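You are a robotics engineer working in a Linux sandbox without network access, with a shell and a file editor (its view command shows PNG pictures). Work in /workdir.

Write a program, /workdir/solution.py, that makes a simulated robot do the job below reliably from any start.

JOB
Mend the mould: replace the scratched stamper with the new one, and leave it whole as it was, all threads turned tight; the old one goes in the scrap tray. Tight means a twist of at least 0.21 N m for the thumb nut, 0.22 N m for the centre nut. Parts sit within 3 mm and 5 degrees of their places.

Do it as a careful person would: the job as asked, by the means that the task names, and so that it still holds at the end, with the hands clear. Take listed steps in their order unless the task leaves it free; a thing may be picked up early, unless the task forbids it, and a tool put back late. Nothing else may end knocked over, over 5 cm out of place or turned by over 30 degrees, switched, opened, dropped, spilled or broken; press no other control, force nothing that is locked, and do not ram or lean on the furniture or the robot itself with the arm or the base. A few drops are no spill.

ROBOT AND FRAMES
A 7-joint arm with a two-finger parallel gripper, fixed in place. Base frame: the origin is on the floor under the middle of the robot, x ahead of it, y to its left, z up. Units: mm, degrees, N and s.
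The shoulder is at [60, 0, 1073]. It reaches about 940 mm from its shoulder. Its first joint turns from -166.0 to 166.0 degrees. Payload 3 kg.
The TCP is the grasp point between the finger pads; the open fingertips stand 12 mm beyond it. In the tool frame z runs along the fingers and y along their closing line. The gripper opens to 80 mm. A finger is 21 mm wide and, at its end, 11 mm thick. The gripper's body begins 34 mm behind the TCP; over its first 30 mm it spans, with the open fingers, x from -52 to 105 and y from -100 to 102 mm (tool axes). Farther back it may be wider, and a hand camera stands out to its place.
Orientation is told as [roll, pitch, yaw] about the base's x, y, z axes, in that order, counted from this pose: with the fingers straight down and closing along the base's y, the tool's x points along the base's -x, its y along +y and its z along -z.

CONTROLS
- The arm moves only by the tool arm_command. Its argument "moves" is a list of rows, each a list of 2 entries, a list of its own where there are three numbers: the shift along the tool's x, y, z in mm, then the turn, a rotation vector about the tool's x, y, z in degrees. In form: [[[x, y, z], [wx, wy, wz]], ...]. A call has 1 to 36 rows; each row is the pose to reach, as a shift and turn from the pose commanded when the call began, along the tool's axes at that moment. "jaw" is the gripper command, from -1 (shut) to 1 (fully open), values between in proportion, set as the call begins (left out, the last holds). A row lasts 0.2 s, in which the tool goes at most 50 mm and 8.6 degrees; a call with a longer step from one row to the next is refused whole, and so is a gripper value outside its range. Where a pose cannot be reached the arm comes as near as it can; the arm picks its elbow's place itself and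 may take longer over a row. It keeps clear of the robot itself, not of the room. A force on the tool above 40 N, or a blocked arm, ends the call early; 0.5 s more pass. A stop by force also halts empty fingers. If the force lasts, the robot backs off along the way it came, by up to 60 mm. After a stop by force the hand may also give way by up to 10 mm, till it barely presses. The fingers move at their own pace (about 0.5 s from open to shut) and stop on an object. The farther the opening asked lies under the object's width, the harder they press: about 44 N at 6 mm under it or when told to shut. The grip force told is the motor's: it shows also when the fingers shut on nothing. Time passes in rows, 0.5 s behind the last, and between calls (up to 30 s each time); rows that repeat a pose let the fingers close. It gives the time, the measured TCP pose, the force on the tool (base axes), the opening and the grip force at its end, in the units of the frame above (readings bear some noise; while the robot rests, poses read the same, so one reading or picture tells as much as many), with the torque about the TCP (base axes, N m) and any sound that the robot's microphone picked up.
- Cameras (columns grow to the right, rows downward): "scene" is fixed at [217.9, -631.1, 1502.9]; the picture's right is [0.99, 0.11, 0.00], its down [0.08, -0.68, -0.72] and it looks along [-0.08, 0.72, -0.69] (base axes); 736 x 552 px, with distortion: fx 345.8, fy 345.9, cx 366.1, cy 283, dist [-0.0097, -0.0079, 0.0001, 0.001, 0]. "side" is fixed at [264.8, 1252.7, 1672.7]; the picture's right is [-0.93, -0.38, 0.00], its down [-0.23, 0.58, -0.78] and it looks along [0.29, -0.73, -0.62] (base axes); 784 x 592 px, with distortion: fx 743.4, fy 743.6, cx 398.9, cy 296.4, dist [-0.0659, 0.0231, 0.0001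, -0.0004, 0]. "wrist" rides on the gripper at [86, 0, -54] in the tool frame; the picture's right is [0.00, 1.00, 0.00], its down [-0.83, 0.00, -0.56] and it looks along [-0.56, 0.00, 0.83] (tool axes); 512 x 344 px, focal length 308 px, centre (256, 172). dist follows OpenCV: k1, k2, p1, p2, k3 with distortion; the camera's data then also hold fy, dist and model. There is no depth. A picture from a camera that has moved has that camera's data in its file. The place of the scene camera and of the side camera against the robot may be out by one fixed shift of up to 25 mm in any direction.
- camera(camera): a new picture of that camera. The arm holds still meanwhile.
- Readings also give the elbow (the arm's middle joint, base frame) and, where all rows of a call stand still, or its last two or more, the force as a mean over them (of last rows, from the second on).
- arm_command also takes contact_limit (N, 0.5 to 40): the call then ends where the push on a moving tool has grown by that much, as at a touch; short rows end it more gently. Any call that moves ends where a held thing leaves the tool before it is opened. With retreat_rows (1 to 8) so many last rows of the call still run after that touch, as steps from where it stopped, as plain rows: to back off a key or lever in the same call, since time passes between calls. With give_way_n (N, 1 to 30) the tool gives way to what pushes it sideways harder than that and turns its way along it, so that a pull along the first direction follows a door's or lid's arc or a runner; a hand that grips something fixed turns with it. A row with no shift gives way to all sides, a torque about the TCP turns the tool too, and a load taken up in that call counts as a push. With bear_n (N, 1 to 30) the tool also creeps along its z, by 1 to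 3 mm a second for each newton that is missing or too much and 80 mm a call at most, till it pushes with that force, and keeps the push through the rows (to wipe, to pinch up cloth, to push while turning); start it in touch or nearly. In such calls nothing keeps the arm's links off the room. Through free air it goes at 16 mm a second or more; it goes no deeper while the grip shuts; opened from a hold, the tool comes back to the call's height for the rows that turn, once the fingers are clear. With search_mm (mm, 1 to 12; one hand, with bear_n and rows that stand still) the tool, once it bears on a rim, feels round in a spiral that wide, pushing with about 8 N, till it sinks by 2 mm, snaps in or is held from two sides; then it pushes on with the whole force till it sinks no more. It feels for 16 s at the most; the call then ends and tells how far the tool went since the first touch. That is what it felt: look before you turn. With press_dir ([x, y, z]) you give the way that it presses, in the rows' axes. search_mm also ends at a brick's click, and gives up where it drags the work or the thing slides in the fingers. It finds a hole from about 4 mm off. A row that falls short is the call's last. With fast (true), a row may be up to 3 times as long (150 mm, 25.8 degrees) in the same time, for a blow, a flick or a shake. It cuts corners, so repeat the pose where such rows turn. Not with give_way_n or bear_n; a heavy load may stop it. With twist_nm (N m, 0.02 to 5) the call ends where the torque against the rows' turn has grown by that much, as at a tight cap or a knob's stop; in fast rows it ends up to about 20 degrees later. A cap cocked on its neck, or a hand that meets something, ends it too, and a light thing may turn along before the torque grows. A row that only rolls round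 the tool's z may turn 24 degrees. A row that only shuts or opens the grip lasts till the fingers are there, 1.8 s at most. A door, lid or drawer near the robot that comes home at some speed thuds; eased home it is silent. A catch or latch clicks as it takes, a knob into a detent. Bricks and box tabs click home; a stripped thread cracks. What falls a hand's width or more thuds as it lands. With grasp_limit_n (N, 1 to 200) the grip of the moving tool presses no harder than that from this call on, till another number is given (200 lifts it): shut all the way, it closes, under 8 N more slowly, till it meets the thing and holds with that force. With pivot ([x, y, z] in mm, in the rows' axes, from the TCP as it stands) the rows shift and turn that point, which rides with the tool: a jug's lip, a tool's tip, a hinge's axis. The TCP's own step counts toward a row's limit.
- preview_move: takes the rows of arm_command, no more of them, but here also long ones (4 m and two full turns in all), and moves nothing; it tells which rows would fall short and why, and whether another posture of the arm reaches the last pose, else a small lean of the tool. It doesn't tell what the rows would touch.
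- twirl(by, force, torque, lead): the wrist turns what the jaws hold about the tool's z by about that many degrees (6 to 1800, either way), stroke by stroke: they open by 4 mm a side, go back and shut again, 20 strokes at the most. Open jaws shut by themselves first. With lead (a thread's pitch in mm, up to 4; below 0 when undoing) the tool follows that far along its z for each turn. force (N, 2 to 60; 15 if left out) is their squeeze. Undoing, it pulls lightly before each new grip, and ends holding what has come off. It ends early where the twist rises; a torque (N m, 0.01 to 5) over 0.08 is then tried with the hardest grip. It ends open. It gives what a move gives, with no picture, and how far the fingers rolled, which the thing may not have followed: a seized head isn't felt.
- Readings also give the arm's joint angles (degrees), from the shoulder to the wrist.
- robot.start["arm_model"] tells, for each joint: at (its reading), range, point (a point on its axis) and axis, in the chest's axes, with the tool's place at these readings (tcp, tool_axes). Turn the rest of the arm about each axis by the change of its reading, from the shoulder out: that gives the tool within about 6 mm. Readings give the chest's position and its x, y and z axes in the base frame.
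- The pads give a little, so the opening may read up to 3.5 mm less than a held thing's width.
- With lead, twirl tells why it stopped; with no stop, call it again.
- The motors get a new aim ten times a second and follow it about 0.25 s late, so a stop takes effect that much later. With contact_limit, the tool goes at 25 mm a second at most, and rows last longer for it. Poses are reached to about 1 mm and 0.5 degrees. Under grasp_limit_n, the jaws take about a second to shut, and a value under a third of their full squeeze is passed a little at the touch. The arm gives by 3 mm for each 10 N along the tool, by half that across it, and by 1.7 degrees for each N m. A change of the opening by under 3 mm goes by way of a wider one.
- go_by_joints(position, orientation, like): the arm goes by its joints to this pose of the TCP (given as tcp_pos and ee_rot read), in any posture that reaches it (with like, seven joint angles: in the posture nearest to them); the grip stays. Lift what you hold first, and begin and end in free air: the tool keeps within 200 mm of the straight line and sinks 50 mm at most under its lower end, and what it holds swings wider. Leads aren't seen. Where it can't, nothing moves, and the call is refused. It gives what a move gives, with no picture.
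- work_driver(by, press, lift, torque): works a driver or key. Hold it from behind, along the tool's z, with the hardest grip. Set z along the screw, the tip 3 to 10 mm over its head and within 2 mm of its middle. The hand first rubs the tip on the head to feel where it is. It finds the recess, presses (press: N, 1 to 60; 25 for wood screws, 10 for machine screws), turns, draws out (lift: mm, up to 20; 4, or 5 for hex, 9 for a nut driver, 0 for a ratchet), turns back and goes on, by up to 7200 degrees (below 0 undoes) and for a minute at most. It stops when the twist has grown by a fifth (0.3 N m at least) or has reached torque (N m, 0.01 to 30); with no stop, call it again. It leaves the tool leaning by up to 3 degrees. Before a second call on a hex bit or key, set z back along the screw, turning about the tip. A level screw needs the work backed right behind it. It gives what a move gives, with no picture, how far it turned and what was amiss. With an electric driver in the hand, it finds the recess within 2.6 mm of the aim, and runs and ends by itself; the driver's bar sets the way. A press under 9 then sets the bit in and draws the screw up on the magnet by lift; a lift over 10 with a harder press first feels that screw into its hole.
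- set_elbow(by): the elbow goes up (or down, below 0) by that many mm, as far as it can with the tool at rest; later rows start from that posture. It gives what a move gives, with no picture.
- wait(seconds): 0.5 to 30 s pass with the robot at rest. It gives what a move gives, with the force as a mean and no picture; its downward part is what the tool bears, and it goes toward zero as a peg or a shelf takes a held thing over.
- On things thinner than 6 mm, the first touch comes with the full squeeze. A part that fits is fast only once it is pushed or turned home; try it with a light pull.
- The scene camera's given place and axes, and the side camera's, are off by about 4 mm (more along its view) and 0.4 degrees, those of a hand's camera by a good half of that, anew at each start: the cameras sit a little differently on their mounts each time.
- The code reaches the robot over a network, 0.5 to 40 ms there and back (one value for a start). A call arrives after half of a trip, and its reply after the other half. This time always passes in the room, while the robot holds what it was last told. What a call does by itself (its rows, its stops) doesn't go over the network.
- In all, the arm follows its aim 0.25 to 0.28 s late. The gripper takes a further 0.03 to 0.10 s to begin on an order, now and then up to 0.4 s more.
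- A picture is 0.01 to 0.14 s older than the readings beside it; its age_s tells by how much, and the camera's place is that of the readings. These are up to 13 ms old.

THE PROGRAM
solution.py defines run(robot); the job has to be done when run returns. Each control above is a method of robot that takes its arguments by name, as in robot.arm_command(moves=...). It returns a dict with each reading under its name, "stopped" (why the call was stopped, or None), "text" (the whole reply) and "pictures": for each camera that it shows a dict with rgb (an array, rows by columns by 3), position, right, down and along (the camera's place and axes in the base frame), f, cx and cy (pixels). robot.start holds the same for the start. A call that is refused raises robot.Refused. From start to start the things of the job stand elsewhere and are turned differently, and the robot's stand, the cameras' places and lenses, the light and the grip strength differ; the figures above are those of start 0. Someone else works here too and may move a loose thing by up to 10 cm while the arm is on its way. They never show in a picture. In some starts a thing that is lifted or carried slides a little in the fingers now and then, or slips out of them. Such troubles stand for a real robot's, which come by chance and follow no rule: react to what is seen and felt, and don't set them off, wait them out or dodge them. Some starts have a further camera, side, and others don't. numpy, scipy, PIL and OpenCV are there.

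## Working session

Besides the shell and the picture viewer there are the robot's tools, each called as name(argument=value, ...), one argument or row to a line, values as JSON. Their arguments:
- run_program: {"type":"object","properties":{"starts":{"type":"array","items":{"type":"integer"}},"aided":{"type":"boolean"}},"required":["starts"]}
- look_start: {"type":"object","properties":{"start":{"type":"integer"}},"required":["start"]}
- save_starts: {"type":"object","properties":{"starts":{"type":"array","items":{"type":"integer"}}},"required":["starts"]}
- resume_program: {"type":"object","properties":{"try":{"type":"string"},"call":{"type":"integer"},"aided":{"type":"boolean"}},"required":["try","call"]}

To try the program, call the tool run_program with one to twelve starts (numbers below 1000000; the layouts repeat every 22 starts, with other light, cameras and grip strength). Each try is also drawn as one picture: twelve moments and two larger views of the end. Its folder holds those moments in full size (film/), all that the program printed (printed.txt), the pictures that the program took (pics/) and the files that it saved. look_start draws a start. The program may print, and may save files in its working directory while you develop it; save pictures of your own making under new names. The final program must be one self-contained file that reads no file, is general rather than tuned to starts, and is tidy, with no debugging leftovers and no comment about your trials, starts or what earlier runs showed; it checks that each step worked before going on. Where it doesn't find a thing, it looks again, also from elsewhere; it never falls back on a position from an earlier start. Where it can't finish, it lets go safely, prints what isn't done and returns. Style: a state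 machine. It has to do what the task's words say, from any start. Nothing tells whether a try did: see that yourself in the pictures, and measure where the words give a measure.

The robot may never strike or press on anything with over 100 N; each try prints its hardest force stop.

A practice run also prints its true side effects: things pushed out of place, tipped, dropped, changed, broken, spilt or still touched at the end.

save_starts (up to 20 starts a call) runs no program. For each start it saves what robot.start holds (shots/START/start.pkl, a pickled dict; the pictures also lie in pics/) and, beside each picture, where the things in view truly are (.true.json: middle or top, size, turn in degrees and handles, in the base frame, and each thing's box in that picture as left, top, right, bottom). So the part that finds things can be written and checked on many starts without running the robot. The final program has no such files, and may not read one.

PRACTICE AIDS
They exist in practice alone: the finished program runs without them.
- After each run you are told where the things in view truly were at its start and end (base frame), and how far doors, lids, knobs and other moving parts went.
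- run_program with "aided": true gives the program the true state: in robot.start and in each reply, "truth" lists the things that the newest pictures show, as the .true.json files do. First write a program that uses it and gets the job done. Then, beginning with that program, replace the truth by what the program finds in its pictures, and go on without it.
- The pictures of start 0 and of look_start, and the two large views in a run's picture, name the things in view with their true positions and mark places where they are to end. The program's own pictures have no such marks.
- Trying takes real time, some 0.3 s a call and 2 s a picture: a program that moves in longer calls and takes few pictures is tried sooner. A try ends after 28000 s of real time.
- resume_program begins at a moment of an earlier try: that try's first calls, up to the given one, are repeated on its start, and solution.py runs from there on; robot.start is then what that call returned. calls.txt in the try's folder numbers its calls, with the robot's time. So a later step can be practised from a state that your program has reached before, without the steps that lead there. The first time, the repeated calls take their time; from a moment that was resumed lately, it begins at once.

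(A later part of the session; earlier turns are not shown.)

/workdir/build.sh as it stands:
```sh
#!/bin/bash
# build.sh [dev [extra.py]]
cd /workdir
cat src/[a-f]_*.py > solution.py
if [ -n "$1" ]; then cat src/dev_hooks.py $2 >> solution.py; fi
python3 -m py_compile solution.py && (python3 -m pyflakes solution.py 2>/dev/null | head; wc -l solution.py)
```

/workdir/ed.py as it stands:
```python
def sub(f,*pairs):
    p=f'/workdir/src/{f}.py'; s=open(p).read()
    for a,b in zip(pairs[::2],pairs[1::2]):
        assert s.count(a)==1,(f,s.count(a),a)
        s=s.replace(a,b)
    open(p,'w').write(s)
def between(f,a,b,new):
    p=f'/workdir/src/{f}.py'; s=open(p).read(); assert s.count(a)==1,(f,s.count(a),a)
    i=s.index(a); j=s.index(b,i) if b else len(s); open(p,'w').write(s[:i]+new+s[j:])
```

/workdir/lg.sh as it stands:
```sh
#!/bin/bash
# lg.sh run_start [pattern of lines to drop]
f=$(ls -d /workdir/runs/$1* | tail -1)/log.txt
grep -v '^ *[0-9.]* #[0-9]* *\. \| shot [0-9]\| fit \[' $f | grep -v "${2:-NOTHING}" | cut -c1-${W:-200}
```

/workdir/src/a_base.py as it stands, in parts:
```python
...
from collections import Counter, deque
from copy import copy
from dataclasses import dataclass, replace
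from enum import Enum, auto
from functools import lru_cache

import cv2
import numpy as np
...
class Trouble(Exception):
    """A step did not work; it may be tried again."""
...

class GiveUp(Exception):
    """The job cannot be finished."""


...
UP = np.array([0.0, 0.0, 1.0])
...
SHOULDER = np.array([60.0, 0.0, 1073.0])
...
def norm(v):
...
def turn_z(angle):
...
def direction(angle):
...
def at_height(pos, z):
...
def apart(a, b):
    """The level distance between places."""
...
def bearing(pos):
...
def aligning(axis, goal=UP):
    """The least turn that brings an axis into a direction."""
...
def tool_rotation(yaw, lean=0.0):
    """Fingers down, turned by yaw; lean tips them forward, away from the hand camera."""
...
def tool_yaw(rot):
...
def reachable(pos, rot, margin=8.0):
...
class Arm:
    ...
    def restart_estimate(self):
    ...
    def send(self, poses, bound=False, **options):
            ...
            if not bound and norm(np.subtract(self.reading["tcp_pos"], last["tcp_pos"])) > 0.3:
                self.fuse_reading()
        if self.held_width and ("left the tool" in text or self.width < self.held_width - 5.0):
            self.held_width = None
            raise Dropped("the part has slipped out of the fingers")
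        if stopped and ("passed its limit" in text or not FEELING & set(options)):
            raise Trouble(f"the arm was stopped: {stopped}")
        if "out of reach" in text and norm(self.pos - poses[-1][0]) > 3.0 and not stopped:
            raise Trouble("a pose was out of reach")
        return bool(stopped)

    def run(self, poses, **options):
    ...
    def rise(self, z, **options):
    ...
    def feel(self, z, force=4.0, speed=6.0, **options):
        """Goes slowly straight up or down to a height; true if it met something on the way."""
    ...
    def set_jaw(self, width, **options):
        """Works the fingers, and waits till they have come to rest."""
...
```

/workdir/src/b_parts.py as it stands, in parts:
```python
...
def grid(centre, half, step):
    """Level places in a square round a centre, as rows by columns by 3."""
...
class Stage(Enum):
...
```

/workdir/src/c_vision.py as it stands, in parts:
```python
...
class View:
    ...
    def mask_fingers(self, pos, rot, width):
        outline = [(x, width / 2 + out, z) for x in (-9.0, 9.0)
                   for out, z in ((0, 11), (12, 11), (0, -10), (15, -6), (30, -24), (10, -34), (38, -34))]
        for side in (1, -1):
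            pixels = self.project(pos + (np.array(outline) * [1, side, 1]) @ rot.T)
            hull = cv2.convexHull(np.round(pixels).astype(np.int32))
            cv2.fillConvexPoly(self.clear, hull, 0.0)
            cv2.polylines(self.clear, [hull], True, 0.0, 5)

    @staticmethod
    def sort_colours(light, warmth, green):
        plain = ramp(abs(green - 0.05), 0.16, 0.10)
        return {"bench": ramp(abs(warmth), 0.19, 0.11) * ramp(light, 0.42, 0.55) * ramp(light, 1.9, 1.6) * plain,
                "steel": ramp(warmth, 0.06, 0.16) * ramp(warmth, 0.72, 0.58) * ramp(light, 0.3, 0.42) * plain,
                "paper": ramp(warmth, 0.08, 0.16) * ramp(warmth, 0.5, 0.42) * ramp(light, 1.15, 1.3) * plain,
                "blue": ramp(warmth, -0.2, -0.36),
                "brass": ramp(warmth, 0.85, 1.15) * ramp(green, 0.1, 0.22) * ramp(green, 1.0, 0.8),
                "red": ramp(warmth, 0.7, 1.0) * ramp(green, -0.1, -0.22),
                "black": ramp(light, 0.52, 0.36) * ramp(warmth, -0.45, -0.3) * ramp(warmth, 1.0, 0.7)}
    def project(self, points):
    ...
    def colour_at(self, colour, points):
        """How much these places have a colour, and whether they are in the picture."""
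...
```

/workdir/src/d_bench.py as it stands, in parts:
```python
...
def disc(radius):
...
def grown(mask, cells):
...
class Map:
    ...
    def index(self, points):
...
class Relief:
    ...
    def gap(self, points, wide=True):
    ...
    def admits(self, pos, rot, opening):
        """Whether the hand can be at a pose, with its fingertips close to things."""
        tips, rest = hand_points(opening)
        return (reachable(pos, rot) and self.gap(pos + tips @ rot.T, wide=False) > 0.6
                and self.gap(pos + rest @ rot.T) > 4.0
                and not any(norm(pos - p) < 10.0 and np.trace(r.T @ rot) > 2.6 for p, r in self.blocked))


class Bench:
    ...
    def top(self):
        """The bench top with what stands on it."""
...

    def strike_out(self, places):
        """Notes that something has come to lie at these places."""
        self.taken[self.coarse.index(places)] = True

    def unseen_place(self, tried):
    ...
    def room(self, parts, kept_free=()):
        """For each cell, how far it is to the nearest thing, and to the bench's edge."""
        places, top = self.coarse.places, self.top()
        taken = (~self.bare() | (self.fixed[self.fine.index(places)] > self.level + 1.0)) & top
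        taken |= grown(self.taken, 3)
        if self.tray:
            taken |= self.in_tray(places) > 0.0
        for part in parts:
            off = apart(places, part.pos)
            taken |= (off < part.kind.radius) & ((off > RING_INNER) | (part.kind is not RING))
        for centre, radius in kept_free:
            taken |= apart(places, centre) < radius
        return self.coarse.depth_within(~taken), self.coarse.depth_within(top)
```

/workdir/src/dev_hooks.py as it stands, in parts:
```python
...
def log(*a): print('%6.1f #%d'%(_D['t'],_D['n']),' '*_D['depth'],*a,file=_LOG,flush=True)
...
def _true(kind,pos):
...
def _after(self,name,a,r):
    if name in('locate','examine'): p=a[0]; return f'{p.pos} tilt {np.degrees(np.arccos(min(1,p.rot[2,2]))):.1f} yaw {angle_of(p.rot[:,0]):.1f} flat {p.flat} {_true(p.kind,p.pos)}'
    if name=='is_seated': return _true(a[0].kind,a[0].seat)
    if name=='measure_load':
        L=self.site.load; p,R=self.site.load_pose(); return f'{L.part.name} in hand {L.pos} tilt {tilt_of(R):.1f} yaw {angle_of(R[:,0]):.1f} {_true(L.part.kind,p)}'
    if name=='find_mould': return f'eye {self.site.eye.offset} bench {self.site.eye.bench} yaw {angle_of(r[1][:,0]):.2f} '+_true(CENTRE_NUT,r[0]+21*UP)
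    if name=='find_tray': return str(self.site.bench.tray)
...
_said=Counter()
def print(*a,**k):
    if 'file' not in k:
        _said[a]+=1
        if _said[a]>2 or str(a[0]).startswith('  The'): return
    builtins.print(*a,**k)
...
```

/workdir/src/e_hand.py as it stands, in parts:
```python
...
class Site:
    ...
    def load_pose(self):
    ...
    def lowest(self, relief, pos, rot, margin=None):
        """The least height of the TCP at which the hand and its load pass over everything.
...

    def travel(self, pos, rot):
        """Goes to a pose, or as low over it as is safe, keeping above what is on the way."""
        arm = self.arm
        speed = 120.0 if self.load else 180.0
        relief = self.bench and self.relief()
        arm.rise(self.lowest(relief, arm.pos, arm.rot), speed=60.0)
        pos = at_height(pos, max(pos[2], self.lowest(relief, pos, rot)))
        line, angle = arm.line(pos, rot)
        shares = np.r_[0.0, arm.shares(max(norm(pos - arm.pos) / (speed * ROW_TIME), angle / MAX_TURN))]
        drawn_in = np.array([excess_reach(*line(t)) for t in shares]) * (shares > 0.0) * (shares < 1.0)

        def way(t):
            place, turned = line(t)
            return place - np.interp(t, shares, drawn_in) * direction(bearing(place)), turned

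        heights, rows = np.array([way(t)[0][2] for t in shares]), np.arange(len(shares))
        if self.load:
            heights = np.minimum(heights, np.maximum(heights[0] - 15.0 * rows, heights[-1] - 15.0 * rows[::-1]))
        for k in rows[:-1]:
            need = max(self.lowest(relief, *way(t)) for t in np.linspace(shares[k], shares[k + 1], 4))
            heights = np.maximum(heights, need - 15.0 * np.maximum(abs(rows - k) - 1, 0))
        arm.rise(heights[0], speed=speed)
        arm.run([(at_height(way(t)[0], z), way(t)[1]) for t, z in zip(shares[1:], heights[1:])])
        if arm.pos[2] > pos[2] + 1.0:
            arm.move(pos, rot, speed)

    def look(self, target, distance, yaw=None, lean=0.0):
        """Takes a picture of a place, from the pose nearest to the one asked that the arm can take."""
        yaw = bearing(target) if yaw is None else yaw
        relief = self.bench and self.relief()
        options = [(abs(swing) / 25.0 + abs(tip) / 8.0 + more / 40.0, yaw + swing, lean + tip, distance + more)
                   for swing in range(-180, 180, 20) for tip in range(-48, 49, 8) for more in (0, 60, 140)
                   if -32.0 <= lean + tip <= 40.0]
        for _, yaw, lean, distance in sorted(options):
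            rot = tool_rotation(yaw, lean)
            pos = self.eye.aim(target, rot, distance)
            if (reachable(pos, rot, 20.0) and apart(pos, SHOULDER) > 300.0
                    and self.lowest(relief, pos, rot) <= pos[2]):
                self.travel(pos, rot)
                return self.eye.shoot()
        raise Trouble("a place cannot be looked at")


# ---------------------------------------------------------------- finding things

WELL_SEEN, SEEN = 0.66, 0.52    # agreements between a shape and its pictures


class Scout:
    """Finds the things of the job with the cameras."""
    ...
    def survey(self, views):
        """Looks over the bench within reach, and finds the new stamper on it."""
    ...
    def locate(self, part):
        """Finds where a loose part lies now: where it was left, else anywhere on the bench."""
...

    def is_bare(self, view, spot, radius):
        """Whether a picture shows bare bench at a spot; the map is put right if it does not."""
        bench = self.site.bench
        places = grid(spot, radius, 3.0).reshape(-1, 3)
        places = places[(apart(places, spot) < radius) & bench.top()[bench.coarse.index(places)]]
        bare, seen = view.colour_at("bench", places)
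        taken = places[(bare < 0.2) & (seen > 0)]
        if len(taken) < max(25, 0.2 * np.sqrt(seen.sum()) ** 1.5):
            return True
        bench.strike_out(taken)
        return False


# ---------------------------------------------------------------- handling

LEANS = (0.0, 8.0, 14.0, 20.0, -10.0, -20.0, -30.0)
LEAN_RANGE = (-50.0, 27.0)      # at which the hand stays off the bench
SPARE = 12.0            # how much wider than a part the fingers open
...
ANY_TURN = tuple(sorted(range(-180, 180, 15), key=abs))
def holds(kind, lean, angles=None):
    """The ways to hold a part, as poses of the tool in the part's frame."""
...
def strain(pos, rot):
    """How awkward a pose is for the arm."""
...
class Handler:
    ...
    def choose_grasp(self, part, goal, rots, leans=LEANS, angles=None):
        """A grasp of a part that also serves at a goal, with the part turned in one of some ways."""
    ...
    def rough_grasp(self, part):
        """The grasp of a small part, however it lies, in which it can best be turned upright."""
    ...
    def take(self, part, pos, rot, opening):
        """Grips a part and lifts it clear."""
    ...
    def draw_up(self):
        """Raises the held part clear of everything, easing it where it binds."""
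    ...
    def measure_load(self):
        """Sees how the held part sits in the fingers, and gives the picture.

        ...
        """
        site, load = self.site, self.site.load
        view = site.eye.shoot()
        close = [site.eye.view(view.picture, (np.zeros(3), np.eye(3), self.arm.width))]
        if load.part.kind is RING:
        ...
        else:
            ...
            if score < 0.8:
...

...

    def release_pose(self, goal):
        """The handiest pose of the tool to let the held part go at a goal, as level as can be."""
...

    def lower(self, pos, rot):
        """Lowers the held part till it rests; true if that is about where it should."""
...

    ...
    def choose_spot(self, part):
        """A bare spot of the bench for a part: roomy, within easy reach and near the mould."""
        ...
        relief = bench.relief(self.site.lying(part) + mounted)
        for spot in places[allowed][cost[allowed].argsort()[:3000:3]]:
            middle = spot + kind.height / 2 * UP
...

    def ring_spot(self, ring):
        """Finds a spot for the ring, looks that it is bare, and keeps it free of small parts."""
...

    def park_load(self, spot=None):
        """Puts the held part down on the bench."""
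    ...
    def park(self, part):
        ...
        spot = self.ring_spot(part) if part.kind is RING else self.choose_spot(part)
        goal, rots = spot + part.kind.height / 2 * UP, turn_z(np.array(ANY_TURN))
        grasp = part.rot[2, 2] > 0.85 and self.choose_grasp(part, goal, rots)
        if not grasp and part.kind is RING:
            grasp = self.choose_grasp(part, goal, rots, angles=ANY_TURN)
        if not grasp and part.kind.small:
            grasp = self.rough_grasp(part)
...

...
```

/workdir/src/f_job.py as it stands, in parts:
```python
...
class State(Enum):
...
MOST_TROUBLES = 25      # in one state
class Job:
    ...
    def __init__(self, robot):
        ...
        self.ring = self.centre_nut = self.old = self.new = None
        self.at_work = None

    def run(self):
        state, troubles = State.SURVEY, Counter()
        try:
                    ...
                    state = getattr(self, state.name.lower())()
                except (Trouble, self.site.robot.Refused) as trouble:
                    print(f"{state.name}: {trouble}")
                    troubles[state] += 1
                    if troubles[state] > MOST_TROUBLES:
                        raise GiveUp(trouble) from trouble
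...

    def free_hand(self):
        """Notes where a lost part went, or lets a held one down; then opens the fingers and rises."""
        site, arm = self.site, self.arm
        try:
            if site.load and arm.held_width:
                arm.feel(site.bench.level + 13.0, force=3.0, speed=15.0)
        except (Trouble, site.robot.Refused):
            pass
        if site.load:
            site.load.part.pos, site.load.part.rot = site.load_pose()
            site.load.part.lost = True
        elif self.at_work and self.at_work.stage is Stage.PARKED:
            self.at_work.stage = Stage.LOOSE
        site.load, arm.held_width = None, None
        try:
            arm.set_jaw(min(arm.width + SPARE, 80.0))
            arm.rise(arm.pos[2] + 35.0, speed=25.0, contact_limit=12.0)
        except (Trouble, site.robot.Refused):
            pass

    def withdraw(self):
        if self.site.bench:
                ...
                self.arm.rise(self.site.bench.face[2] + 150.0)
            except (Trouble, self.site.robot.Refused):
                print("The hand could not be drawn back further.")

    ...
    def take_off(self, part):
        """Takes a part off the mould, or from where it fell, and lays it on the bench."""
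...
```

```bash
cd /workdir && python3 - <<'E'
from ed import *
sub('a_base','''class GiveUp(Exception):''','''class OutOfReach(Trouble):
    """The arm has come to the end of a joint's range."""


class GiveUp(Exception):''',
'from copy import copy\n','from contextlib import suppress\nfrom copy import copy\n',
'''            raise Trouble("a pose was out of reach")
        return bool(stopped)
''','''            raise OutOfReach("a pose was out of reach")
        return bool(stopped)

    def go_home(self):
        """Goes by the joints to the pose and the posture that the arm had at the start."""
        start = self.robot.start
        self.reading = self.robot.go_by_joints(position=start["tcp_pos"], orientation=start["ee_rot"],
                                               like=start["joint angles"])
        self.restart_estimate()
''')
between('c_vision','''        for side in (1, -1):
            pixels = self.project(pos + (np.array(outline)''','''    @staticmethod
    def sort_colours''','''        for side in (1, -1):
            self.mask(pos + (np.array(outline) * [1, side, 1]) @ rot.T)

    def mask(self, points):
        """Leaves out the part of the picture that a convex thing hides."""
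        hull = cv2.convexHull(np.round(self.project(points)).astype(np.int32))
        cv2.fillConvexPoly(self.clear, hull, 0.0)
        cv2.polylines(self.clear, [hull], True, 0.0, 5)

''')
sub('d_bench','''                and self.gap(pos + rest @ rot.T) > 4.0
                and not any(norm(pos - p) < 10.0 and np.trace(r.T @ rot) > 2.6 for p, r in self.blocked))
''','''                and self.gap(pos + rest @ rot.T) > 4.0 and not self.is_blocked(pos, rot))

    def is_blocked(self, pos, rot):
        return any(apart(pos, p) < 10.0 and np.trace(r.T @ rot) > 2.6 for p, r in self.blocked)
''',
'''    def strike_out(self, places):
        """Notes that something has come to lie at these places."""
        self.taken[self.coarse.index(places)] = True
''','''    def strike_out(self, place):
        """Notes that nothing is to be put at a place."""
        self.taken[self.coarse.index(place)] = True

    def renew(self, view, centre):
        """Notes what has come to lie round a place since the bench was mapped."""
        places = self.coarse.places
        bare, seen = view.colour_at("bench", places)
        things = cv2.morphologyEx((bare < 0.2).astype(np.uint8), cv2.MORPH_OPEN, disc(1)) > 0
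        near = (seen > 0) & (apart(places, centre) < 210.0)
        self.taken[near] = (things & self.bare())[near]
''',
'''        taken |= grown(self.taken, 3)''','''        taken |= grown(self.taken, 1)''')
sub('e_hand','''    def travel(self, pos, rot):
        """Goes to a pose, or as low over it as is safe, keeping above what is on the way."""
        arm = self.arm
''','''    def travel(self, pos, rot):
        """Goes to a pose, or as low over it as is safe; if the arm winds up on the way, it unwinds."""
        try:
            self.pass_over(pos, rot)
        except OutOfReach:
            if self.bench:
                self.bench.blocked.append((pos, rot))
                for _ in range(12):
                    with suppress(OutOfReach):
                        self.arm.rise(self.bench.face[2] + 180.0, speed=60.0)
            if not self.bench or self.arm.pos[2] > self.bench.face[2] + 120.0:
                self.arm.go_home()
            raise

    def pass_over(self, pos, rot):
        """Goes toward a pose, keeping above what is on the way."""
        arm = self.arm
''',
'''            if (reachable(pos, rot, 20.0) and apart(pos, SHOULDER) > 300.0
                    and self.lowest(relief, pos, rot) <= pos[2]):
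                self.travel(pos, rot)
                return self.eye.shoot()
        raise Trouble("a place cannot be looked at")
''','''            if (reachable(pos, rot, 20.0) and apart(pos, SHOULDER) > 300.0
                    and self.lowest(relief, pos, rot) <= pos[2] and not (relief and relief.is_blocked(pos, rot))):
                self.travel(pos, rot)
                return self.shoot()
        raise Trouble("a place cannot be looked at")

    def shoot(self):
        view = self.eye.shoot()
        if self.load and self.load.part.kind.small:
            pos, rot = self.load_pose()
            view.mask(pos + 1.3 * self.load.part.kind.hull @ rot.T)
        return view
''',
'''        view = site.eye.shoot()
        close =''','''        view = site.shoot()
        close =''')
between('e_hand','''    def is_bare(self, view, spot, radius):''','''

# ---------------------------------------------------------------- handling''','''    def is_bare(self, view, spot, radius):
        """Whether a picture shows bare bench at a spot; if it does not, the map is put right."""
        bench = self.site.bench
        places = grid(spot, radius, 3.0).reshape(-1, 3)
        places = places[(apart(places, spot) < radius) & bench.top()[bench.coarse.index(places)]]
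        bare, seen = view.colour_at("bench", places)
        taken = places[(bare < 0.2) & (seen > 0)]
        if len(taken) < max(25, 0.2 * np.sqrt(seen.sum()) ** 1.5):
            return True
        bench.renew(self.site.look(spot, 400.0, lean=-18.0), spot)
        bench.strike_out(taken)
        return False
''')
between('e_hand','''    def release_pose(self, goal):''','''    def lower(self, pos, rot):''','''    def slants(self):
        """The rotations of the tool to let the held part go in; those that have it more upright first."""
        load, now = self.site.load, self.arm.rot
        level = aligning(now @ load.rot[:, 2]) @ now
        slants = [now] + [level] * bool(-level[2, 2] > np.cos(np.radians(LEAN_RANGE[0])))
        if load.part.kind.small:
            slants += [tool_rotation(tool_yaw(now), lean) for lean in np.linspace(*LEAN_RANGE, 20)]
        return sorted(slants, key=lambda rot: -(rot @ load.rot)[2, 2])

    def release_in(self, relief, goal, slant, lifts=(0.0, 2.0, 4.0, 7.0)):
        """The handiest pose of the tool, at a slant, to let the held part go at a goal."""
        load, kind = self.site.load, self.site.load.part.kind
        goal = goal - ((kind.hull @ (slant @ load.rot)[2]).min() + kind.height / 2) * UP
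        options = [(goal - rot @ load.pos, rot, abs(angle) / 60.0)
                   for angle, rot in zip(ANY_TURN, turn_z(np.array(ANY_TURN)) @ slant)]
        options.sort(key=lambda option: strain(*option[:2]) + option[2])
        return next(((pos + lift * UP, rot) for lift in lifts for pos, rot, _ in options
                     if relief.admits(pos + lift * UP, rot, kind.width + SPARE)), None)

    def release_pose(self, goal):
        relief = self.site.relief()
        for slant in self.slants():
            if pose := self.release_in(relief, goal, slant):
                return pose
        raise Trouble(f"the {self.site.load.part.name} cannot be put down there")

''')
between('e_hand','''        for spot in places[allowed][cost[allowed].argsort()[:3000:3]]:''','''    def ring_spot''','''        spots = places[allowed][cost[allowed].argsort()]
        middles = [spot + kind.height / 2 * UP for spot in spots[:3000:3]]
        roomy = (middle for middle in middles if not kind.small or 6 <= sum(
            relief.admits(middle + pos, rot, kind.width + SPARE + 4.0) for pos, rot in holds(kind, 0.0)))
        best = next(roomy, None)
        if best is None:
            raise GiveUp(f"the bench has no room for the {part.name}")
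        if self.site.load and kind.small:
            relief, slant = self.site.relief(), self.slants()[0]
            best = next((middle for middle in chain([best], roomy)
                         if self.release_in(relief, middle, slant, (5.0,))), best)
        return at_height(best, bench.level)

''')
sub('a_base','from functools import lru_cache\n','from functools import lru_cache\nfrom itertools import chain\n')
sub('e_hand','''        goal, rots = spot + part.kind.height / 2 * UP, turn_z(np.array(ANY_TURN))
''','''        goal, rots = spot + part.kind.height / 2 * UP, turn_z(np.array(ANY_TURN))
        if part.flat and apart(part.pos, goal) < 12.0 and abs(part.pos[2] - goal[2]) < 2.0:
            part.stage = Stage.PARKED
            return
''')
between('f_job','''    def free_hand(self):''','''    def withdraw''','''    def free_hand(self):
        """Puts a held part down, or notes where a lost one went; then opens the fingers and rises."""
        site, arm = self.site, self.arm
        with suppress(GiveUp, *self.troubles):
            if site.load and arm.held_width and self.handler.draw_up():
                self.handler.park_load()
        with suppress(*self.troubles):
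            if site.load and arm.held_width:
                arm.feel(site.bench.level + 13.0, force=3.0, speed=15.0)
        if site.load:
            site.load.part.pos, site.load.part.rot = site.load_pose()
            site.load.part.lost = True
        elif self.at_work and self.at_work.stage is Stage.PARKED:
            self.at_work.stage = Stage.LOOSE
        site.load, arm.held_width = None, None
        with suppress(*self.troubles):
            arm.set_jaw(min(arm.width + SPARE, 80.0))
            arm.rise(arm.pos[2] + 35.0, speed=25.0, contact_limit=12.0)

''')
sub('f_job','''            except (Trouble, self.site.robot.Refused):
                print("The hand''','''            except self.troubles:
                print("The hand''','''except (Trouble, self.site.robot.Refused) as trouble:''','''except self.troubles as trouble:''',
'''        self.at_work = None

''','''        self.at_work = None
        self.troubles = (Trouble, robot.Refused)

''','''        state, troubles = State.SURVEY, Counter()''','''        state, setbacks = State.SURVEY, Counter()''',
'''                    troubles[state] += 1
                    if troubles[state] > MOST_TROUBLES:''','''                    setbacks[state] += 1
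                    if setbacks[state] > MOST_TROUBLES:''')
sub('dev_hooks','''        _said[a]+=1
        if _said[a]>2''','''        _said[str(a)]+=1
        if _said[str(a)]>2''','np.arccos(min(1,p.rot[2,2]))','np.arccos(np.clip(p.rot[2,2],-1,1))')
E
cat > dev3.py <<'E'

def DEV(job):
    """deliberate drops of small parts, then recovery"""
    job.survey(); site,h,arm=job.site,job.handler,job.arm
    rng=np.random.default_rng(int(site.bench.face[0]))
    def guarded(f):
        for _ in range(4):
            try: return f()
            except (Trouble,site.robot.Refused) as e: print('T',e); job.free_hand()
    nut=job.thumb_nuts[2]; guarded(lambda: job.take_off(nut))
    w=job.washers[2]; guarded(lambda: job.take_off(w))
    for k,part in enumerate([nut,nut,nut,w,nut,nut]):
        log('DROP',k,part.name)
        def drop():
            job.scout.locate(part); g=h.choose_grasp(part,part.pos,turn_z(np.array(ANY_TURN)),[-30.,-20.,0.]) or h.rough_grasp(part); h.take(part,*g)
            if k<2:
                spot=h.choose_spot(part)
                for yaw in range(60,420,30):
                    R=tool_rotation(bearing(spot)+yaw,(62.,66.)[k])
                    p=at_height(spot,site.lowest(site.relief(),spot,R,4.))
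                    if reachable(p,R): break
                site.travel(p,R)
            else:
                p=site.bench.face+(118+rng.uniform(-25,8))*direction(rng.uniform(-170,-70)); site.travel(at_height(p,790),tool_rotation(bearing(p)))
            part.pos,part.rot=site.load_pose(); arm.set_jaw(60); site.load=None; part.lost=True; part.stage=Stage.LOOSE; part.flat=False
        guarded(drop); guarded(lambda: job.take_off(part)); guarded(lambda: job.scout.locate(part)); log('DROPPED END',part.stage,_true(part.kind,part.pos))
E
./build.sh dev dev3.py
```

```text
2096 solution.py
```

run_program(
  starts=[4,9,12,21],
  aided=true,
)

```text
start 4: the program ran to its end; ended at 576 s after 292 calls; force stops 0; side effects: none; picture: runs/022_start4/film.png
truly, at the start (base frame, mm): stamper middle [432.0, 129.0, 746.0], turned -24.0 degrees; clamp ring middle [518.0, 400.0, 786.0], turned -90.0 degrees; thick washer middle [622.0, 400.0, 795.0], turned -90.0 degrees; thick washer middle [466.0, 490.0, 795.0], turned -90.0 degrees; thick washer middle [466.0, 310.0, 795.0], turned -90.0 degrees; thumb nut middle [622.0, 400.0, 807.0], turned -90.0 degrees; thumb nut middle [466.0, 490.0, 807.0], turned -90.0 degrees; thumb nut middle [466.0, 310.0, 807.0], turned -90.0 degrees; centre nut middle [518.0, 400.0, 801.0], turned -90.0 degrees; scratched stamper middle [518.0, 400.0, 786.0], turned -90.0 degrees; scrap tray top [720.0, 135.0, 744.0], turned -90.0 degrees
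truly, at the end (base frame, mm): stamper middle [432.0, 129.0, 746.0], turned -24.0 degrees; clamp ring middle [518.0, 400.0, 786.0], turned -90.0 degrees; thick washer middle [622.0, 400.0, 795.0], turned -90.0 degrees; thick washer middle [466.0, 490.0, 795.0], turned -90.0 degrees; thick washer middle [550.0, 36.0, 744.0], turned -105.0 degrees; thumb nut middle [622.0, 400.0, 807.0], turned -90.0 degrees; thumb nut middle [466.0, 490.0, 807.0], turned -90.0 degrees; thumb nut middle [600.0, 278.0, 748.0], turned -131.0 degrees; centre nut middle [518.0, 400.0, 801.0], turned -90.0 degrees; scratched stamper middle [518.0, 400.0, 786.0], turned -90.0 degrees; scrap tray top [720.0, 134.0, 744.0], turned -90.0 degrees; leaflet middle [799.0, 519.0, 873.0], turned -97.0 degrees
y", line 2096, in DEV
    guarded(drop); guarded(lambda: job.take_off(part)); guarded(lambda: job.scout.locate(part)); log('DROPPED END',part.stage,_true(part.kind,part.pos))
                   ~~~~~~~^^^^^^^^^^^^^^^^^^^^^^^^^^^^
  File "solution.py", line 2078, in guarded
    try: return f()
                ~^^
  File "solution.py", line 2096, in <lambda>
    guarded(drop); guarded(lambda: job.take_off(part)); guarded(lambda: job.scout.locate(part)); log('DROPPED END',part.stage,_true(part.kind,part.pos))
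                                   ~~~~~~~~~~~~^^^^^^
  File "solution.py", line 1820, in take_off
    self.scout.locate(part)
    ~~~~~~~~~~~~~~~~~^^^^^^
  File "solution.py", line 2017, in g
    try: r=f(self,*a,**k)
           ~^^^^^^^^^^^^^
  File "solution.py", line 1194, in locate
    raise GiveUp(f"the {part.name} was not found")
<run_path>.GiveUp: the thumb nut 3 was not found

start 9: the program ran to its end; ended at 685 s after 402 calls; force stops 0; side effects: none; picture: runs/022_start9/film.png
truly, at the start (base frame, mm): stamper middle [380.0, 264.0, 746.0], turned 171.0 degrees; clamp ring middle [468.0, 550.0, 786.0], turned -90.0 degrees; thick washer middle [572.0, 550.0, 795.0], turned -90.0 degrees; thick washer middle [416.0, 640.0, 795.0], turned -90.0 degrees; thick washer middle [416.0, 460.0, 795.0], turned -90.0 degrees; thumb nut middle [572.0, 550.0, 807.0], turned -90.0 degrees; thumb nut middle [416.0, 640.0, 807.0], turned -90.0 degrees; thumb nut middle [416.0, 460.0, 807.0], turned -90.0 degrees; centre nut middle [468.0, 550.0, 801.0], turned -90.0 degrees; scratched stamper middle [468.0, 550.0, 786.0], turned -90.0 degrees; scrap tray top [670.0, 285.0, 744.0], turned -90.0 degrees; scrap tray middle [670.0, 285.0, 751.0], turned -90.0 degrees
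truly, at the end (base frame, mm): stamper middle [380.0, 264.0, 746.0], turned 171.0 degrees; clamp ring middle [468.0, 550.0, 786.0], turned -90.0 degrees; thick washer middle [572.0, 550.0, 795.0], turned -90.0 degrees; thick washer middle [416.0, 640.0, 795.0], turned -90.0 degrees; thick washer middle [496.0, 166.0, 744.0], turned -162.0 degrees; thumb nut middle [572.0, 550.0, 807.0], turned -90.0 degrees; thumb nut middle [416.0, 640.0, 807.0], turned -90.0 degrees; thumb nut middle [504.0, 347.0, 748.0], turned 48.0 degrees; centre nut middle [468.0, 550.0, 801.0], turned -90.0 degrees; scratched stamper middle [468.0, 550.0, 786.0], turned -90.0 degrees; scrap tray top [671.0, 285.0, 744.0], turned -90.0 degrees; scrap tray middle [671.0, 285.0, 751.0], turned -90.0 degrees; leaflet middle [820.0, 652.0, 873.0], turned -105.0 degrees
T the part has slipped out of the fingers
T it found no way there; nothing moved

start 12: the program ran to its end; ended at 485 s after 246 calls; force stops 0; side effects: none; picture: runs/022_start12/film.png
truly, at the start (base frame, mm): stamper middle [570.0, 32.0, 746.0], turned -88.0 degrees; clamp ring middle [618.0, 350.0, 786.0], turned -90.0 degrees; thick washer middle [722.0, 350.0, 795.0], turned -90.0 degrees; thick washer middle [566.0, 440.0, 795.0], turned -90.0 degrees; thick washer middle [566.0, 260.0, 795.0], turned -90.0 degrees; thumb nut middle [722.0, 350.0, 807.0], turned -90.0 degrees; thumb nut middle [566.0, 440.0, 807.0], turned -90.0 degrees; thumb nut middle [566.0, 260.0, 807.0], turned -90.0 degrees; centre nut middle [618.0, 350.0, 801.0], turned -90.0 degrees; scratched stamper middle [618.0, 350.0, 786.0], turned -90.0 degrees; scrap tray top [820.0, 85.0, 744.0], turned -90.0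 degrees
truly, at the end (base frame, mm): stamper middle [570.0, 32.0, 746.0], turned -88.0 degrees; clamp ring middle [618.0, 350.0, 786.0], turned -90.0 degrees; thick washer middle [722.0, 350.0, 795.0], turned -90.0 degrees; thick washer middle [566.0, 440.0, 795.0], turned -90.0 degrees; thick washer middle [533.0, 161.0, 744.0], turned -90.0 degrees; thumb nut middle [722.0, 350.0, 807.0], turned -90.0 degrees; thumb nut middle [566.0, 440.0, 807.0], turned -90.0 degrees; thumb nut middle [692.0, 229.0, 748.0], turned 176.0 degrees; centre nut middle [618.0, 350.0, 801.0], turned -90.0 degrees; scratched stamper middle [618.0, 350.0, 786.0], turned -90.0 degrees; scrap tray top [820.0, 85.0, 744.0], turned -90.0 degrees; scrap tray middle [820.0, 85.0, 751.0], turned -90.0 degrees; leaflet middle [924.0, 481.0, 873.0], turned -85.0 degrees
y", line 2096, in DEV
    guarded(drop); guarded(lambda: job.take_off(part)); guarded(lambda: job.scout.locate(part)); log('DROPPED END',part.stage,_true(part.kind,part.pos))
                   ~~~~~~~^^^^^^^^^^^^^^^^^^^^^^^^^^^^
  File "solution.py", line 2078, in guarded
    try: return f()
                ~^^
  File "solution.py", line 2096, in <lambda>
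    guarded(drop); guarded(lambda: job.take_off(part)); guarded(lambda: job.scout.locate(part)); log('DROPPED END',part.stage,_true(part.kind,part.pos))
                                   ~~~~~~~~~~~~^^^^^^
  File "solution.py", line 1820, in take_off
    self.scout.locate(part)
    ~~~~~~~~~~~~~~~~~^^^^^^
  File "solution.py", line 2017, in g
    try: r=f(self,*a,**k)
           ~^^^^^^^^^^^^^
  File "solution.py", line 1194, in locate
    raise GiveUp(f"the {part.name} was not found")
<run_path>.GiveUp: the thumb nut 3 was not found

start 21: the program ran to its end; ended at 458 s after 235 calls; force stops 0; side effects: none; picture: runs/022_start21/film.png
truly, at the start (base frame, mm): stamper middle [616.0, 39.0, 746.0], turned 167.0 degrees; clamp ring middle [668.0, 350.0, 786.0], turned -90.0 degrees; thick washer middle [772.0, 350.0, 795.0], turned -90.0 degrees; thick washer middle [616.0, 440.0, 795.0], turned -90.0 degrees; thick washer middle [616.0, 260.0, 795.0], turned -90.0 degrees; thumb nut middle [772.0, 350.0, 807.0], turned -90.0 degrees; thumb nut middle [616.0, 440.0, 807.0], turned -90.0 degrees; thumb nut middle [616.0, 260.0, 807.0], turned -90.0 degrees; centre nut middle [668.0, 350.0, 801.0], turned -90.0 degrees; scratched stamper middle [668.0, 350.0, 786.0], turned -90.0 degrees; scrap tray top [870.0, 85.0, 744.0], turned -90.0 degrees
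truly, at the end (base frame, mm): stamper middle [616.0, 39.0, 746.0], turned 167.0 degrees; clamp ring middle [668.0, 350.0, 786.0], turned -90.0 degrees; thick washer middle [772.0, 350.0, 795.0], turned -90.0 degrees; thick washer middle [616.0, 440.0, 795.0], turned -90.0 degrees; thick washer middle [716.0, 142.0, 744.0], turned -75.0 degrees; thumb nut middle [772.0, 350.0, 807.0], turned -90.0 degrees; thumb nut middle [616.0, 440.0, 807.0], turned -90.0 degrees; thumb nut middle [584.0, 238.0, 748.0], turned 164.0 degrees; centre nut middle [668.0, 350.0, 801.0], turned -90.0 degrees; scratched stamper middle [668.0, 350.0, 786.0], turned -90.0 degrees; scrap tray top [870.0, 85.0, 744.0], turned -90.0 degrees
T the fingers met something on their way down
y", line 2096, in DEV
    guarded(drop); guarded(lambda: job.take_off(part)); guarded(lambda: job.scout.locate(part)); log('DROPPED END',part.stage,_true(part.kind,part.pos))
                   ~~~~~~~^^^^^^^^^^^^^^^^^^^^^^^^^^^^
  File "solution.py", line 2078, in guarded
    try: return f()
                ~^^
  File "solution.py", line 2096, in <lambda>
    guarded(drop); guarded(lambda: job.take_off(part)); guarded(lambda: job.scout.locate(part)); log('DROPPED END',part.stage,_true(part.kind,part.pos))
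                                   ~~~~~~~~~~~~^^^^^^
  File "solution.py", line 1820, in take_off
    self.scout.locate(part)
    ~~~~~~~~~~~~~~~~~^^^^^^
  File "solution.py", line 2017, in g
    try: r=f(self,*a,**k)
           ~^^^^^^^^^^^^^
  File "solution.py", line 1194, in locate
    raise GiveUp(f"the {part.name} was not found")
<run_path>.GiveUp: the thumb nut 3 was not found
```

```bash
cd /workdir && for s in 4 9 12 21; do echo == $s; W=130 ./lg.sh 022_start$s | grep 'DROP\|!!\|< examine\|> lower\|< rough' | awk '{c[$3$4$5]++; if ($5!="False" || c[$3$4$5]<4) print}' | cut -c7-; done
```

```text
== 4
 #88   > lower [561.9 195.7 754.6] yaw-63/0
 #101    > lower [549.7  35.5 757.4] yaw30/0
 #105  DROP 0 thumb nut 3
 #123   < examine False [563.5 205.3 846.3] tilt 92.0 yaw -12.2 flat False ERR [-0.5 -1.7 91.3] true tilt 90 yaw -8.0
 #127   < examine False [563.5 205.3 846.3] tilt 92.0 yaw -12.2 flat False ERR [-0.5 -1.7 91.3] true tilt 90 yaw -8.0
 #131   < examine False [563.5 205.3 846.3] tilt 92.0 yaw -12.2 flat False ERR [-0.5 -1.7 91.3] true tilt 90 yaw -8.0
 #137   < examine True [564.4 206.6 755.4] tilt 90.0 yaw 171.1 flat False ERR [ 0.4 -0.4  0.4] true tilt 90 yaw -8.0
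 #137   < rough_grasp ([565.8 211.9 763. ] yaw75/26 42.0) 
 #145    > lower [553.8 191.  757.4] yaw-150/42
 #157   < examine True [558.7 194.  748.4] tilt 0.0 yaw 0.1 flat True ERR [-0.3 -0.   0.4] true tilt 0 yaw 168.0
 #159  DROPPED END Stage.PARKED ERR [-0.1 -0.4  0.4] true tilt 0 yaw 168.0
 #159  DROP 1 thumb nut 3
 #292   !! locate GiveUp the thumb nut 3 was not found
arded(drop); guarded(lambda: job.take_off(part)); guarded(lambda: job.scout.locate(part)); log('DROPPED END',part.stage,_tru
arded(drop); guarded(lambda: job.take_off(part)); guarded(lambda: job.scout.locate(part)); log('DROPPED END',part.stage,_tru
== 9
 #84   > lower [503.6 342.6 753.5] yaw72/0
 #98    > lower [503.6 178.6 753. ] yaw45/0
 #102  DROP 0 thumb nut 3
 #120   < examine True [506.6 349.7 756.7] tilt 89.7 yaw 6.9 flat False ERR [-0.4 -0.3  1.7] true tilt 90 yaw -173.0
 #120   < rough_grasp ([506.6 349.7 760.2] yaw-263/20 42.0) 
 #130    > lower [457.5 127.5 761.7] yaw-248/50
 #142   < examine True [457.  127.1 747.9] tilt 0.0 yaw 0.2 flat True ERR [-0.   1.1 -0.1] true tilt 0 yaw -153.0
 #144  DROPPED END Stage.PARKED ERR [-0.6  0.2 -0.1] true tilt 0 yaw -153.0
 #144  DROP 1 thumb nut 3
 #160   < examine True [479.9 218.4 747.9] tilt 180.0 yaw -180.0 flat False ERR [-0.1 -0.6 -0.1] true tilt 180 yaw 78.0
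 #160   < rough_grasp ([483.7 222.2 757.1] yaw45/26 42.0) 
 #169    > lower [474.5 118.6 759.8] yaw0/50
 #180   < examine True [467.4 121.3 748.7] tilt 83.1 yaw -0.4 flat False ERR [-0.6 -0.7 -6.3] true tilt 90 yaw 90.0
 #180   < rough_grasp ([467.4 121.3 756.7] yaw0/42 42.0) 
 #186    !! park_load Dropped the part has slipped out of the fingers
 #194   < examine True [361.4  90.8 747.9] tilt 180.0 yaw -180.0 flat False ERR [ 0.4 -0.2 -0.1] true tilt 180 yaw -9.0
 #194   < rough_grasp ([361.4  90.8 755.9] yaw90/26 42.0) 
 #204    > lower [471.7 114.5 761.1] yaw0/50
 #215   < examine True [467.7 115.8 750.4] tilt 83.0 yaw -83.7 flat False ERR [-0.3 -0.2 -4.6] true tilt 90 yaw -89.0
 #215   < rough_grasp ([467.7 115.8 756.9] yaw0/42 42.0) 
 #222    > lower [465.1 112.7 757.3] yaw30/27
 #233   < examine True [462.  115.5 747.9] tilt 180.0 yaw 179.9 flat False ERR [ 1.  -0.5 -0.1] true tilt 180 yaw -78.0
 #233   < rough_grasp ([462.  115.5 755.9] yaw30/26 42.0) 
 #242    > lower [472.8 113.5 759.8] yaw-0/50
 #253   < examine True [492.2 111.9 747.9] tilt 0.0 yaw -0.1 flat True ERR [ 0.2  0.9 -0.1] true tilt 0 yaw -136.0
 #255  DROPPED END Stage.PARKED ERR [ 0.5 -0.1 -0.1] true tilt 0 yaw -136.0
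 #255  DROP 2 thumb nut 3
 #270   < examine True [438.5 453.2 798.9] tilt 0.0 yaw -0.0 flat True ERR [ 0.5  0.2 -0.1] true tilt 0 yaw -106.0
 #278    > lower [503.9 347.7 752.6] yaw75/0
 #285  DROPPED END Stage.PARKED ERR [ 0.9 -0.4 -0.1] true tilt 0 yaw -61.0
 #285  DROP 3 washer 3
 #302   < examine True [397.5 465.5 794.9] tilt 0.0 yaw 2.6 flat True ERR [ 0.5 -0.5 -0.1] true tilt 0 yaw -162.0
 #310    > lower [496.  166.7 752.8] yaw18/0
 #317  DROPPED END Stage.PARKED ERR [ 0.  -0.2 -0.1] true tilt 0 yaw -162.0
 #317  DROP 4 thumb nut 3
 #334   < examine True [434.8 445.3 798.9] tilt 0.0 yaw 0.0 flat True ERR [-0.2  0.3 -0.1] true tilt 0 yaw -94.0
 #342    > lower [503.5 342.8 753.5] yaw-270/0
 #349  DROPPED END Stage.PARKED ERR [ 1.1 -1.  -0.1] true tilt 0 yaw -94.0
 #349  DROP 5 thumb nut 3
 #365   < examine True [370.5 449.4 747.9] tilt 180.0 yaw 180.0 flat False ERR [-0.5 -0.6 -0.1] true tilt 180 yaw -25.0
 #365   < rough_grasp ([366.7 445.6 756.3] yaw45/26 42.0) 
 #375    !! park_load Refused it found no way there; nothing moved
 #377    !! park_load Refused it found no way there; nothing moved
 #386   < examine True [463.6 327.3 748.9] tilt 0.0 yaw -0.2 flat True ERR [-0.4 -0.7  0.9] true tilt 0 yaw 48.0
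 #394    > lower [503.3 346.  755.5] yaw60/0
 #400  DROPPED END Stage.PARKED ERR [-0.2  0.2 -0.1] true tilt 0 yaw 48.0
== 12
 #84   > lower [662.  145.6 753.1] yaw62/0
 #98    > lower [531.9 159.5 753.9] yaw45/0
 #102  DROP 0 thumb nut 3
 #121   < examine False [665.1 151.  848.3] tilt 92.0 yaw 163.2 flat False ERR [-26.9 -78.  100.3] true tilt 180 yaw 176.0
 #125   < examine False [665.1 151.  848.3] tilt 92.0 yaw 163.2 flat False ERR [-26.9 -78.  100.3] true tilt 180 yaw 176.0
 #129   < examine False [665.1 151.  848.3] tilt 92.0 yaw 163.2 flat False ERR [-26.9 -78.  100.3] true tilt 180 yaw 176.0
 #246   !! locate GiveUp the thumb nut 3 was not found
arded(drop); guarded(lambda: job.take_off(part)); guarded(lambda: job.scout.locate(part)); log('DROPPED END',part.stage,_tru
arded(drop); guarded(lambda: job.take_off(part)); guarded(lambda: job.scout.locate(part)); log('DROPPED END',part.stage,_tru
== 21
 #82   > lower [551.8 173.4 754.6] yaw45/0
 #97    > lower [716.3 142.  754.7] yaw60/0
 #101  DROP 0 thumb nut 3
 #106   !! take Trouble the fingers met something on their way down
 #125   < examine False [570.4 170.2 846.7] tilt 92.0 yaw 166.5 flat False ERR [-13.6 -67.8  98.7] true tilt 180 yaw 164.0
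 #129   < examine False [570.4 170.2 846.7] tilt 92.0 yaw 166.5 flat False ERR [-13.6 -67.8  98.7] true tilt 180 yaw 164.0
 #135   < examine False [570.4 170.2 846.7] tilt 92.0 yaw 166.5 flat False ERR [-13.6 -67.8  98.7] true tilt 180 yaw 164.0
 #235   !! locate GiveUp the thumb nut 3 was not found
arded(drop); guarded(lambda: job.take_off(part)); guarded(lambda: job.scout.locate(part)); log('DROPPED END',part.stage,_tru
arded(drop); guarded(lambda: job.take_off(part)); guarded(lambda: job.scout.locate(part)); log('DROPPED END',part.stage,_tru
```

```bash
cd /workdir && awk '/ #(36[5-9]|37[0-9]) /' runs/022_start9/log.txt | cut -c1-300 | tail -42; awk '/ #(17[6-9]|180|21[1-5]) /' runs/022_start9/log.txt | grep 'shot\|exam' | cut -c1-200
```

```text
 615.6 #365   < examine True [370.5 449.4 747.9] tilt 180.0 yaw 180.0 flat False ERR [-0.5 -0.6 -0.1] true tilt 180 yaw -25.0
 615.6 #365  < locate None [370.5 449.4 747.9] tilt 180.0 yaw 180.0 flat False ERR [-0.5 -0.6 -0.1] true tilt 180 yaw -25.0
 615.6 #365  > park thumb nut 3
 615.6 #365   > choose_spot thumb nut 3
 615.6 #365   < choose_spot [503.7 334.5 739.9] 
 615.6 #365   > rough_grasp thumb nut 3
 615.6 #365   < rough_grasp ([366.7 445.6 756.3] yaw45/26 42.0) 
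 615.6 #365   > take thumb nut 3 [366.7 445.6 756.3] yaw45/26 42.0
 618.0 #366    . 3 [0. 0. 0. 0. 0. 0.] {'jaw': 0.050000000000000044} -> [393.8, 458.3, 840.1] [-0.2, 8.0, 18.6] F [-0.04, -0.04, -0.1] m T [-0.02, 0.01, -0.01] w 41.8 0.0 
 620.6 #367    . 10 [ 21.3  -2.3  60.4  -4.2 -33.4 -26.7]  -> [365.6, 444.7, 784.5] [-0.1, -26.1, 45.1] F [0.0, -0.3, 0.1]  T [0.02, 0.0, -0.02] w 41.8 0.1 
 622.5 #368    . 7 [11.8 -0.  24.4 -0.   0.   0. ] {'contact_limit': 5.0} -> [366.4, 446.6, 756.7] [-0.1, -26.1, 45.1] F [0.1, 1.2, -0.1]  T [-0.02, -0.03, -0.04] w 41.8 0.1 
 623.9 #369    . 3 [0. 0. 0. 0. 0. 0.] {'jaw': -1.0, 'grasp_limit_n': 200} -> [366.7, 446.7, 756.5] [-0.1, -26.1, 45.2] F [0.19, 0.0, 0.14] m T [0.02, -0.02, 0.01] w 28.4 41.6 
 623.9 #369    > lift thumb nut 3
 623.9 #369     > draw_up
 627.6 #370      . 16 [-27.9  -0.  -57.1   0.    0.   -0. ] {'contact_limit': 8.0} -> [366.4, 445.1, 818.9] [-0.1, -26.1, 45.1] F [1.1, -0.5, -0.6]  T [0.04, 0.04, -0.02] w 28.4 42.2 
 627.6 #370     < draw_up True 
 627.6 #370     > measure_load
 627.6 #371      shot 89
 627.6 #371      fit [ 4.4 -0.1 -4.4] tilt 0.0 score 0.56
 627.6 #371      fit [0.  0.7 0.2] tilt 6.5 score 0.88
 627.6 #371     < measure_load _ thumb nut 3 in hand [ 0.   0.7 10.2] tilt 6.5 yaw 179.8 ERR [-1.7 -0.8 -0.3] true tilt 180 yaw -25.0
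 627.6 #371   > park_load None
 627.6 #371    > choose_spot thumb nut 3
 627.6 #371    < choose_spot [503.7 334.5 739.9] 
 634.8 #372    . 33 [   0.3 -172.9   25.4   34.8   13.6 -164. ]  -> [485.3, 340.7, 796.9] [0.0, 43.6, -164.4] F [0.6, 0.1, 0.3]  T [-0.01, -0.02, -0.01] w 28.4 42.1 out of reach, approached as far as the arm can: row 30 (row 30: joint 6 at its end (1 is at the shoulder); short by 6.0 mm and 6.0 degr
 638.6 #373    . 16 [ 112.4    0.  -118.1   -0.    -0.     0. ]  -> [484.7, 341.1, 958.5] [0.0, 43.6, -164.1] F [0.9, 1.1, -1.8]  T [-0.03, -0.01, -0.01] w 28.4 42.1 
 639.3 #374    . 1 [ 0.5  0.  -0.5 -0.   0.  -0. ]  -> [484.5, 342.0, 958.0] [0.0, 43.6, -164.1] F [0.2, -0.2, -1.3]  T [0.02, 0.01, 0.02] w 28.4 42.1 
 640.0 #375    . 1 [ 0.4 -0.  -0.5  0.   0.   0. ]  -> [486.5, 342.5, 959.1] [0.0, 43.6, -164.1] F [0.0, -0.1, 0.4]  T [0.01, 0.03, -0.02] w 28.4 42.0 
 640.0 #375    REFUSED it found no way there; nothing moved
 640.0 #375    !! park_load Refused it found no way there; nothing moved
 640.0 #375  > free_hand
 640.0 #375   > draw_up
 640.0 #375   < draw_up True 
 640.0 #375   > park_load
 640.0 #375    > choose_spot thumb nut 3
 640.0 #375    < choose_spot [495.7 342.5 739.9] 
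 641.9 #376    . 9 [-110.4    3.4  119.7   10.9    6.4  -10.3]  -> [487.2, 341.2, 882.2] [-0.3, 46.3, -157.3] F [0.6, -0.1, -0.9]  T [0.01, -0.02, -0.01] w 28.4 41.9 out of reach, approached as far as the arm can: row 5 (row 5: joint 6 at its end (1 is at the shoulder); short by 26.0 mm and 3.0 degr
 644.2 #377    . 9 [ 56.2  -0.3 -53.7  -0.    0.    0. ]  -> [486.8, 341.3, 962.2] [0.5, 46.4, -156.7] F [0.9, -0.1, -0.7]  T [0.03, 0.03, -0.01] w 28.4 42.1 
 644.2 #377    REFUSED it found no way there; nothing moved
 644.2 #377    !! park_load Refused it found no way there; nothing moved
 650.6 #378   . 36 [-77.5  -0.1  73.9   0.   -0.   -0. ] {'contact_limit': 3.0} -> [487.0, 339.2, 878.1] [0.6, 46.0, -156.6] F [0.8, 0.1, -0.7]  T [-0.02, 0.0, 0.0] w 28.4 41.4 out of reach, approached as far as the arm can: row 29 (row 29: joint 6 at its end (1 is at the shoulder); short by 4.0 mm 
 651.7 #379   . 3 [0. 0. 0. 0. 0. 0.] {'jaw': 0.010000000000000009} -> [487.0, 339.2, 878.1] [0.6, 46.0, -156.6] F [0.01, -0.2, -0.1] m T [0.0, 0.01, 0.02] w 40.5 0.0 heard: thud
 312.8 #176   shot 37
 312.8 #176   > examine thumb nut 3 [473.1 124.7 747.9] 16.35
 314.9 #178    shot 38
 317.7 #180    shot 39
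 317.7 #180   < examine True [467.4 121.3 748.7] tilt 83.1 yaw -0.4 flat False ERR [-0.6 -0.7 -6.3] true tilt 90 yaw 90.0
 378.4 #211   shot 46
 378.4 #211   > examine thumb nut 3 [473.1 117.7 747.9] 15.83
 380.5 #213    shot 47
 383.3 #215    shot 48
 383.3 #215   < examine True [467.7 115.8 750.4] tilt 83.0 yaw -83.7 flat False ERR [-0.3 -0.2 -4.6] true tilt 90 yaw -89.0
```

```bash
cd /workdir && W=130 ./lg.sh 022_start21 'NOTHING' | awk '/DROP 0/{f=1} f' | grep '< guess\|> exam' | head -20;  grep ' shot ' runs/022_start21/log.txt | awk '{printf "%s:%s ",$2,$4}'
```

```text
 217.0 #121   < guesses ([575.1 232.8 768.4] [572.1 235.8 768.4]) 
 217.0 #121   > examine thumb nut 3 [575.1 232.8 768.4] -1.55
 222.0 #125   > examine thumb nut 3 [572.1 235.8 768.4] -1.55
 235.0 #131   < guesses ([589.6 231.4 768.4] [583.6 231.4 768.4]) 
 235.0 #131   > examine thumb nut 3 [589.6 231.4 768.4] -191.55
 244.1 #137   < guesses ([608.  430.7 823.4] [578.  244.7 768.4] [575.  238.7 768.4]) 
 244.1 #137   > examine thumb nut 3 [608.  430.7 823.4] 35.94
 253.3 #143   < guesses () 
 256.1 #145   < guesses ([766.7 334.3 823.4] [787.7 388.3 768.4] [760.7 337.3 823.4]) 
 256.1 #145   > examine thumb nut 3 [766.7 334.3 823.4] 13.47
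 262.2 #149   > examine thumb nut 3 [787.7 388.3 768.4] 13.47
 269.5 #153   > examine thumb nut 3 [760.7 337.3 823.4] 13.47
 284.1 #159   < guesses ([761.9 346.2 823.4] [794.9 358.2 768.4] [605.9 466.2 768.4]) 
 284.1 #159   > examine thumb nut 3 [794.9 358.2 768.4] 27.52
 287.9 #163   > examine thumb nut 3 [605.9 466.2 768.4] 27.52
 307.0 #169   < guesses () 
 309.7 #171   < guesses () 
 315.2 #173   < guesses ([604.7 438.  823.4] [637.7 432.  799.4]) 
 315.2 #173   > examine thumb nut 3 [604.7 438.  823.4] 48.16
 320.4 #177   > examine thumb nut 3 [637.7 432.  799.4] 48.16
#2:0 #4:1 #6:2 #8:3 #10:4 #12:5 #14:6 #16:7 #18:8 #20:9 #22:10 #24:11 #26:12 #28:13 #80:14 #82:15 #94:16 #97:17 #103:18 #110:19 #116:20 #121:21 #123:22 #125:23 #127:24 #129:25 #131:26 #133:27 #135:28 #137:29 #139:30 #141:31 #143:32 #145:33 #147:34 #149:35 #151:36 #153:37 #155:38 #157:39 #159:40 #161:41 #163:42 #165:43 #167:44 #169:45 #171:46 #173:47 #175:48 #177:49 #179:50 #181:51 #183:52 #185:53 #187:54 #189:55 #191:56 #193:57 #195:58 #197:59 #199:60 #201:61 #203:62 #205:63 #207:64 #209:65 #211:66 #213:67 #215:68 #217:69 #219:70 #221:71 #223:72 #225:73 #227:74 #229:75 #231:76 #233:77 #235:78 
```

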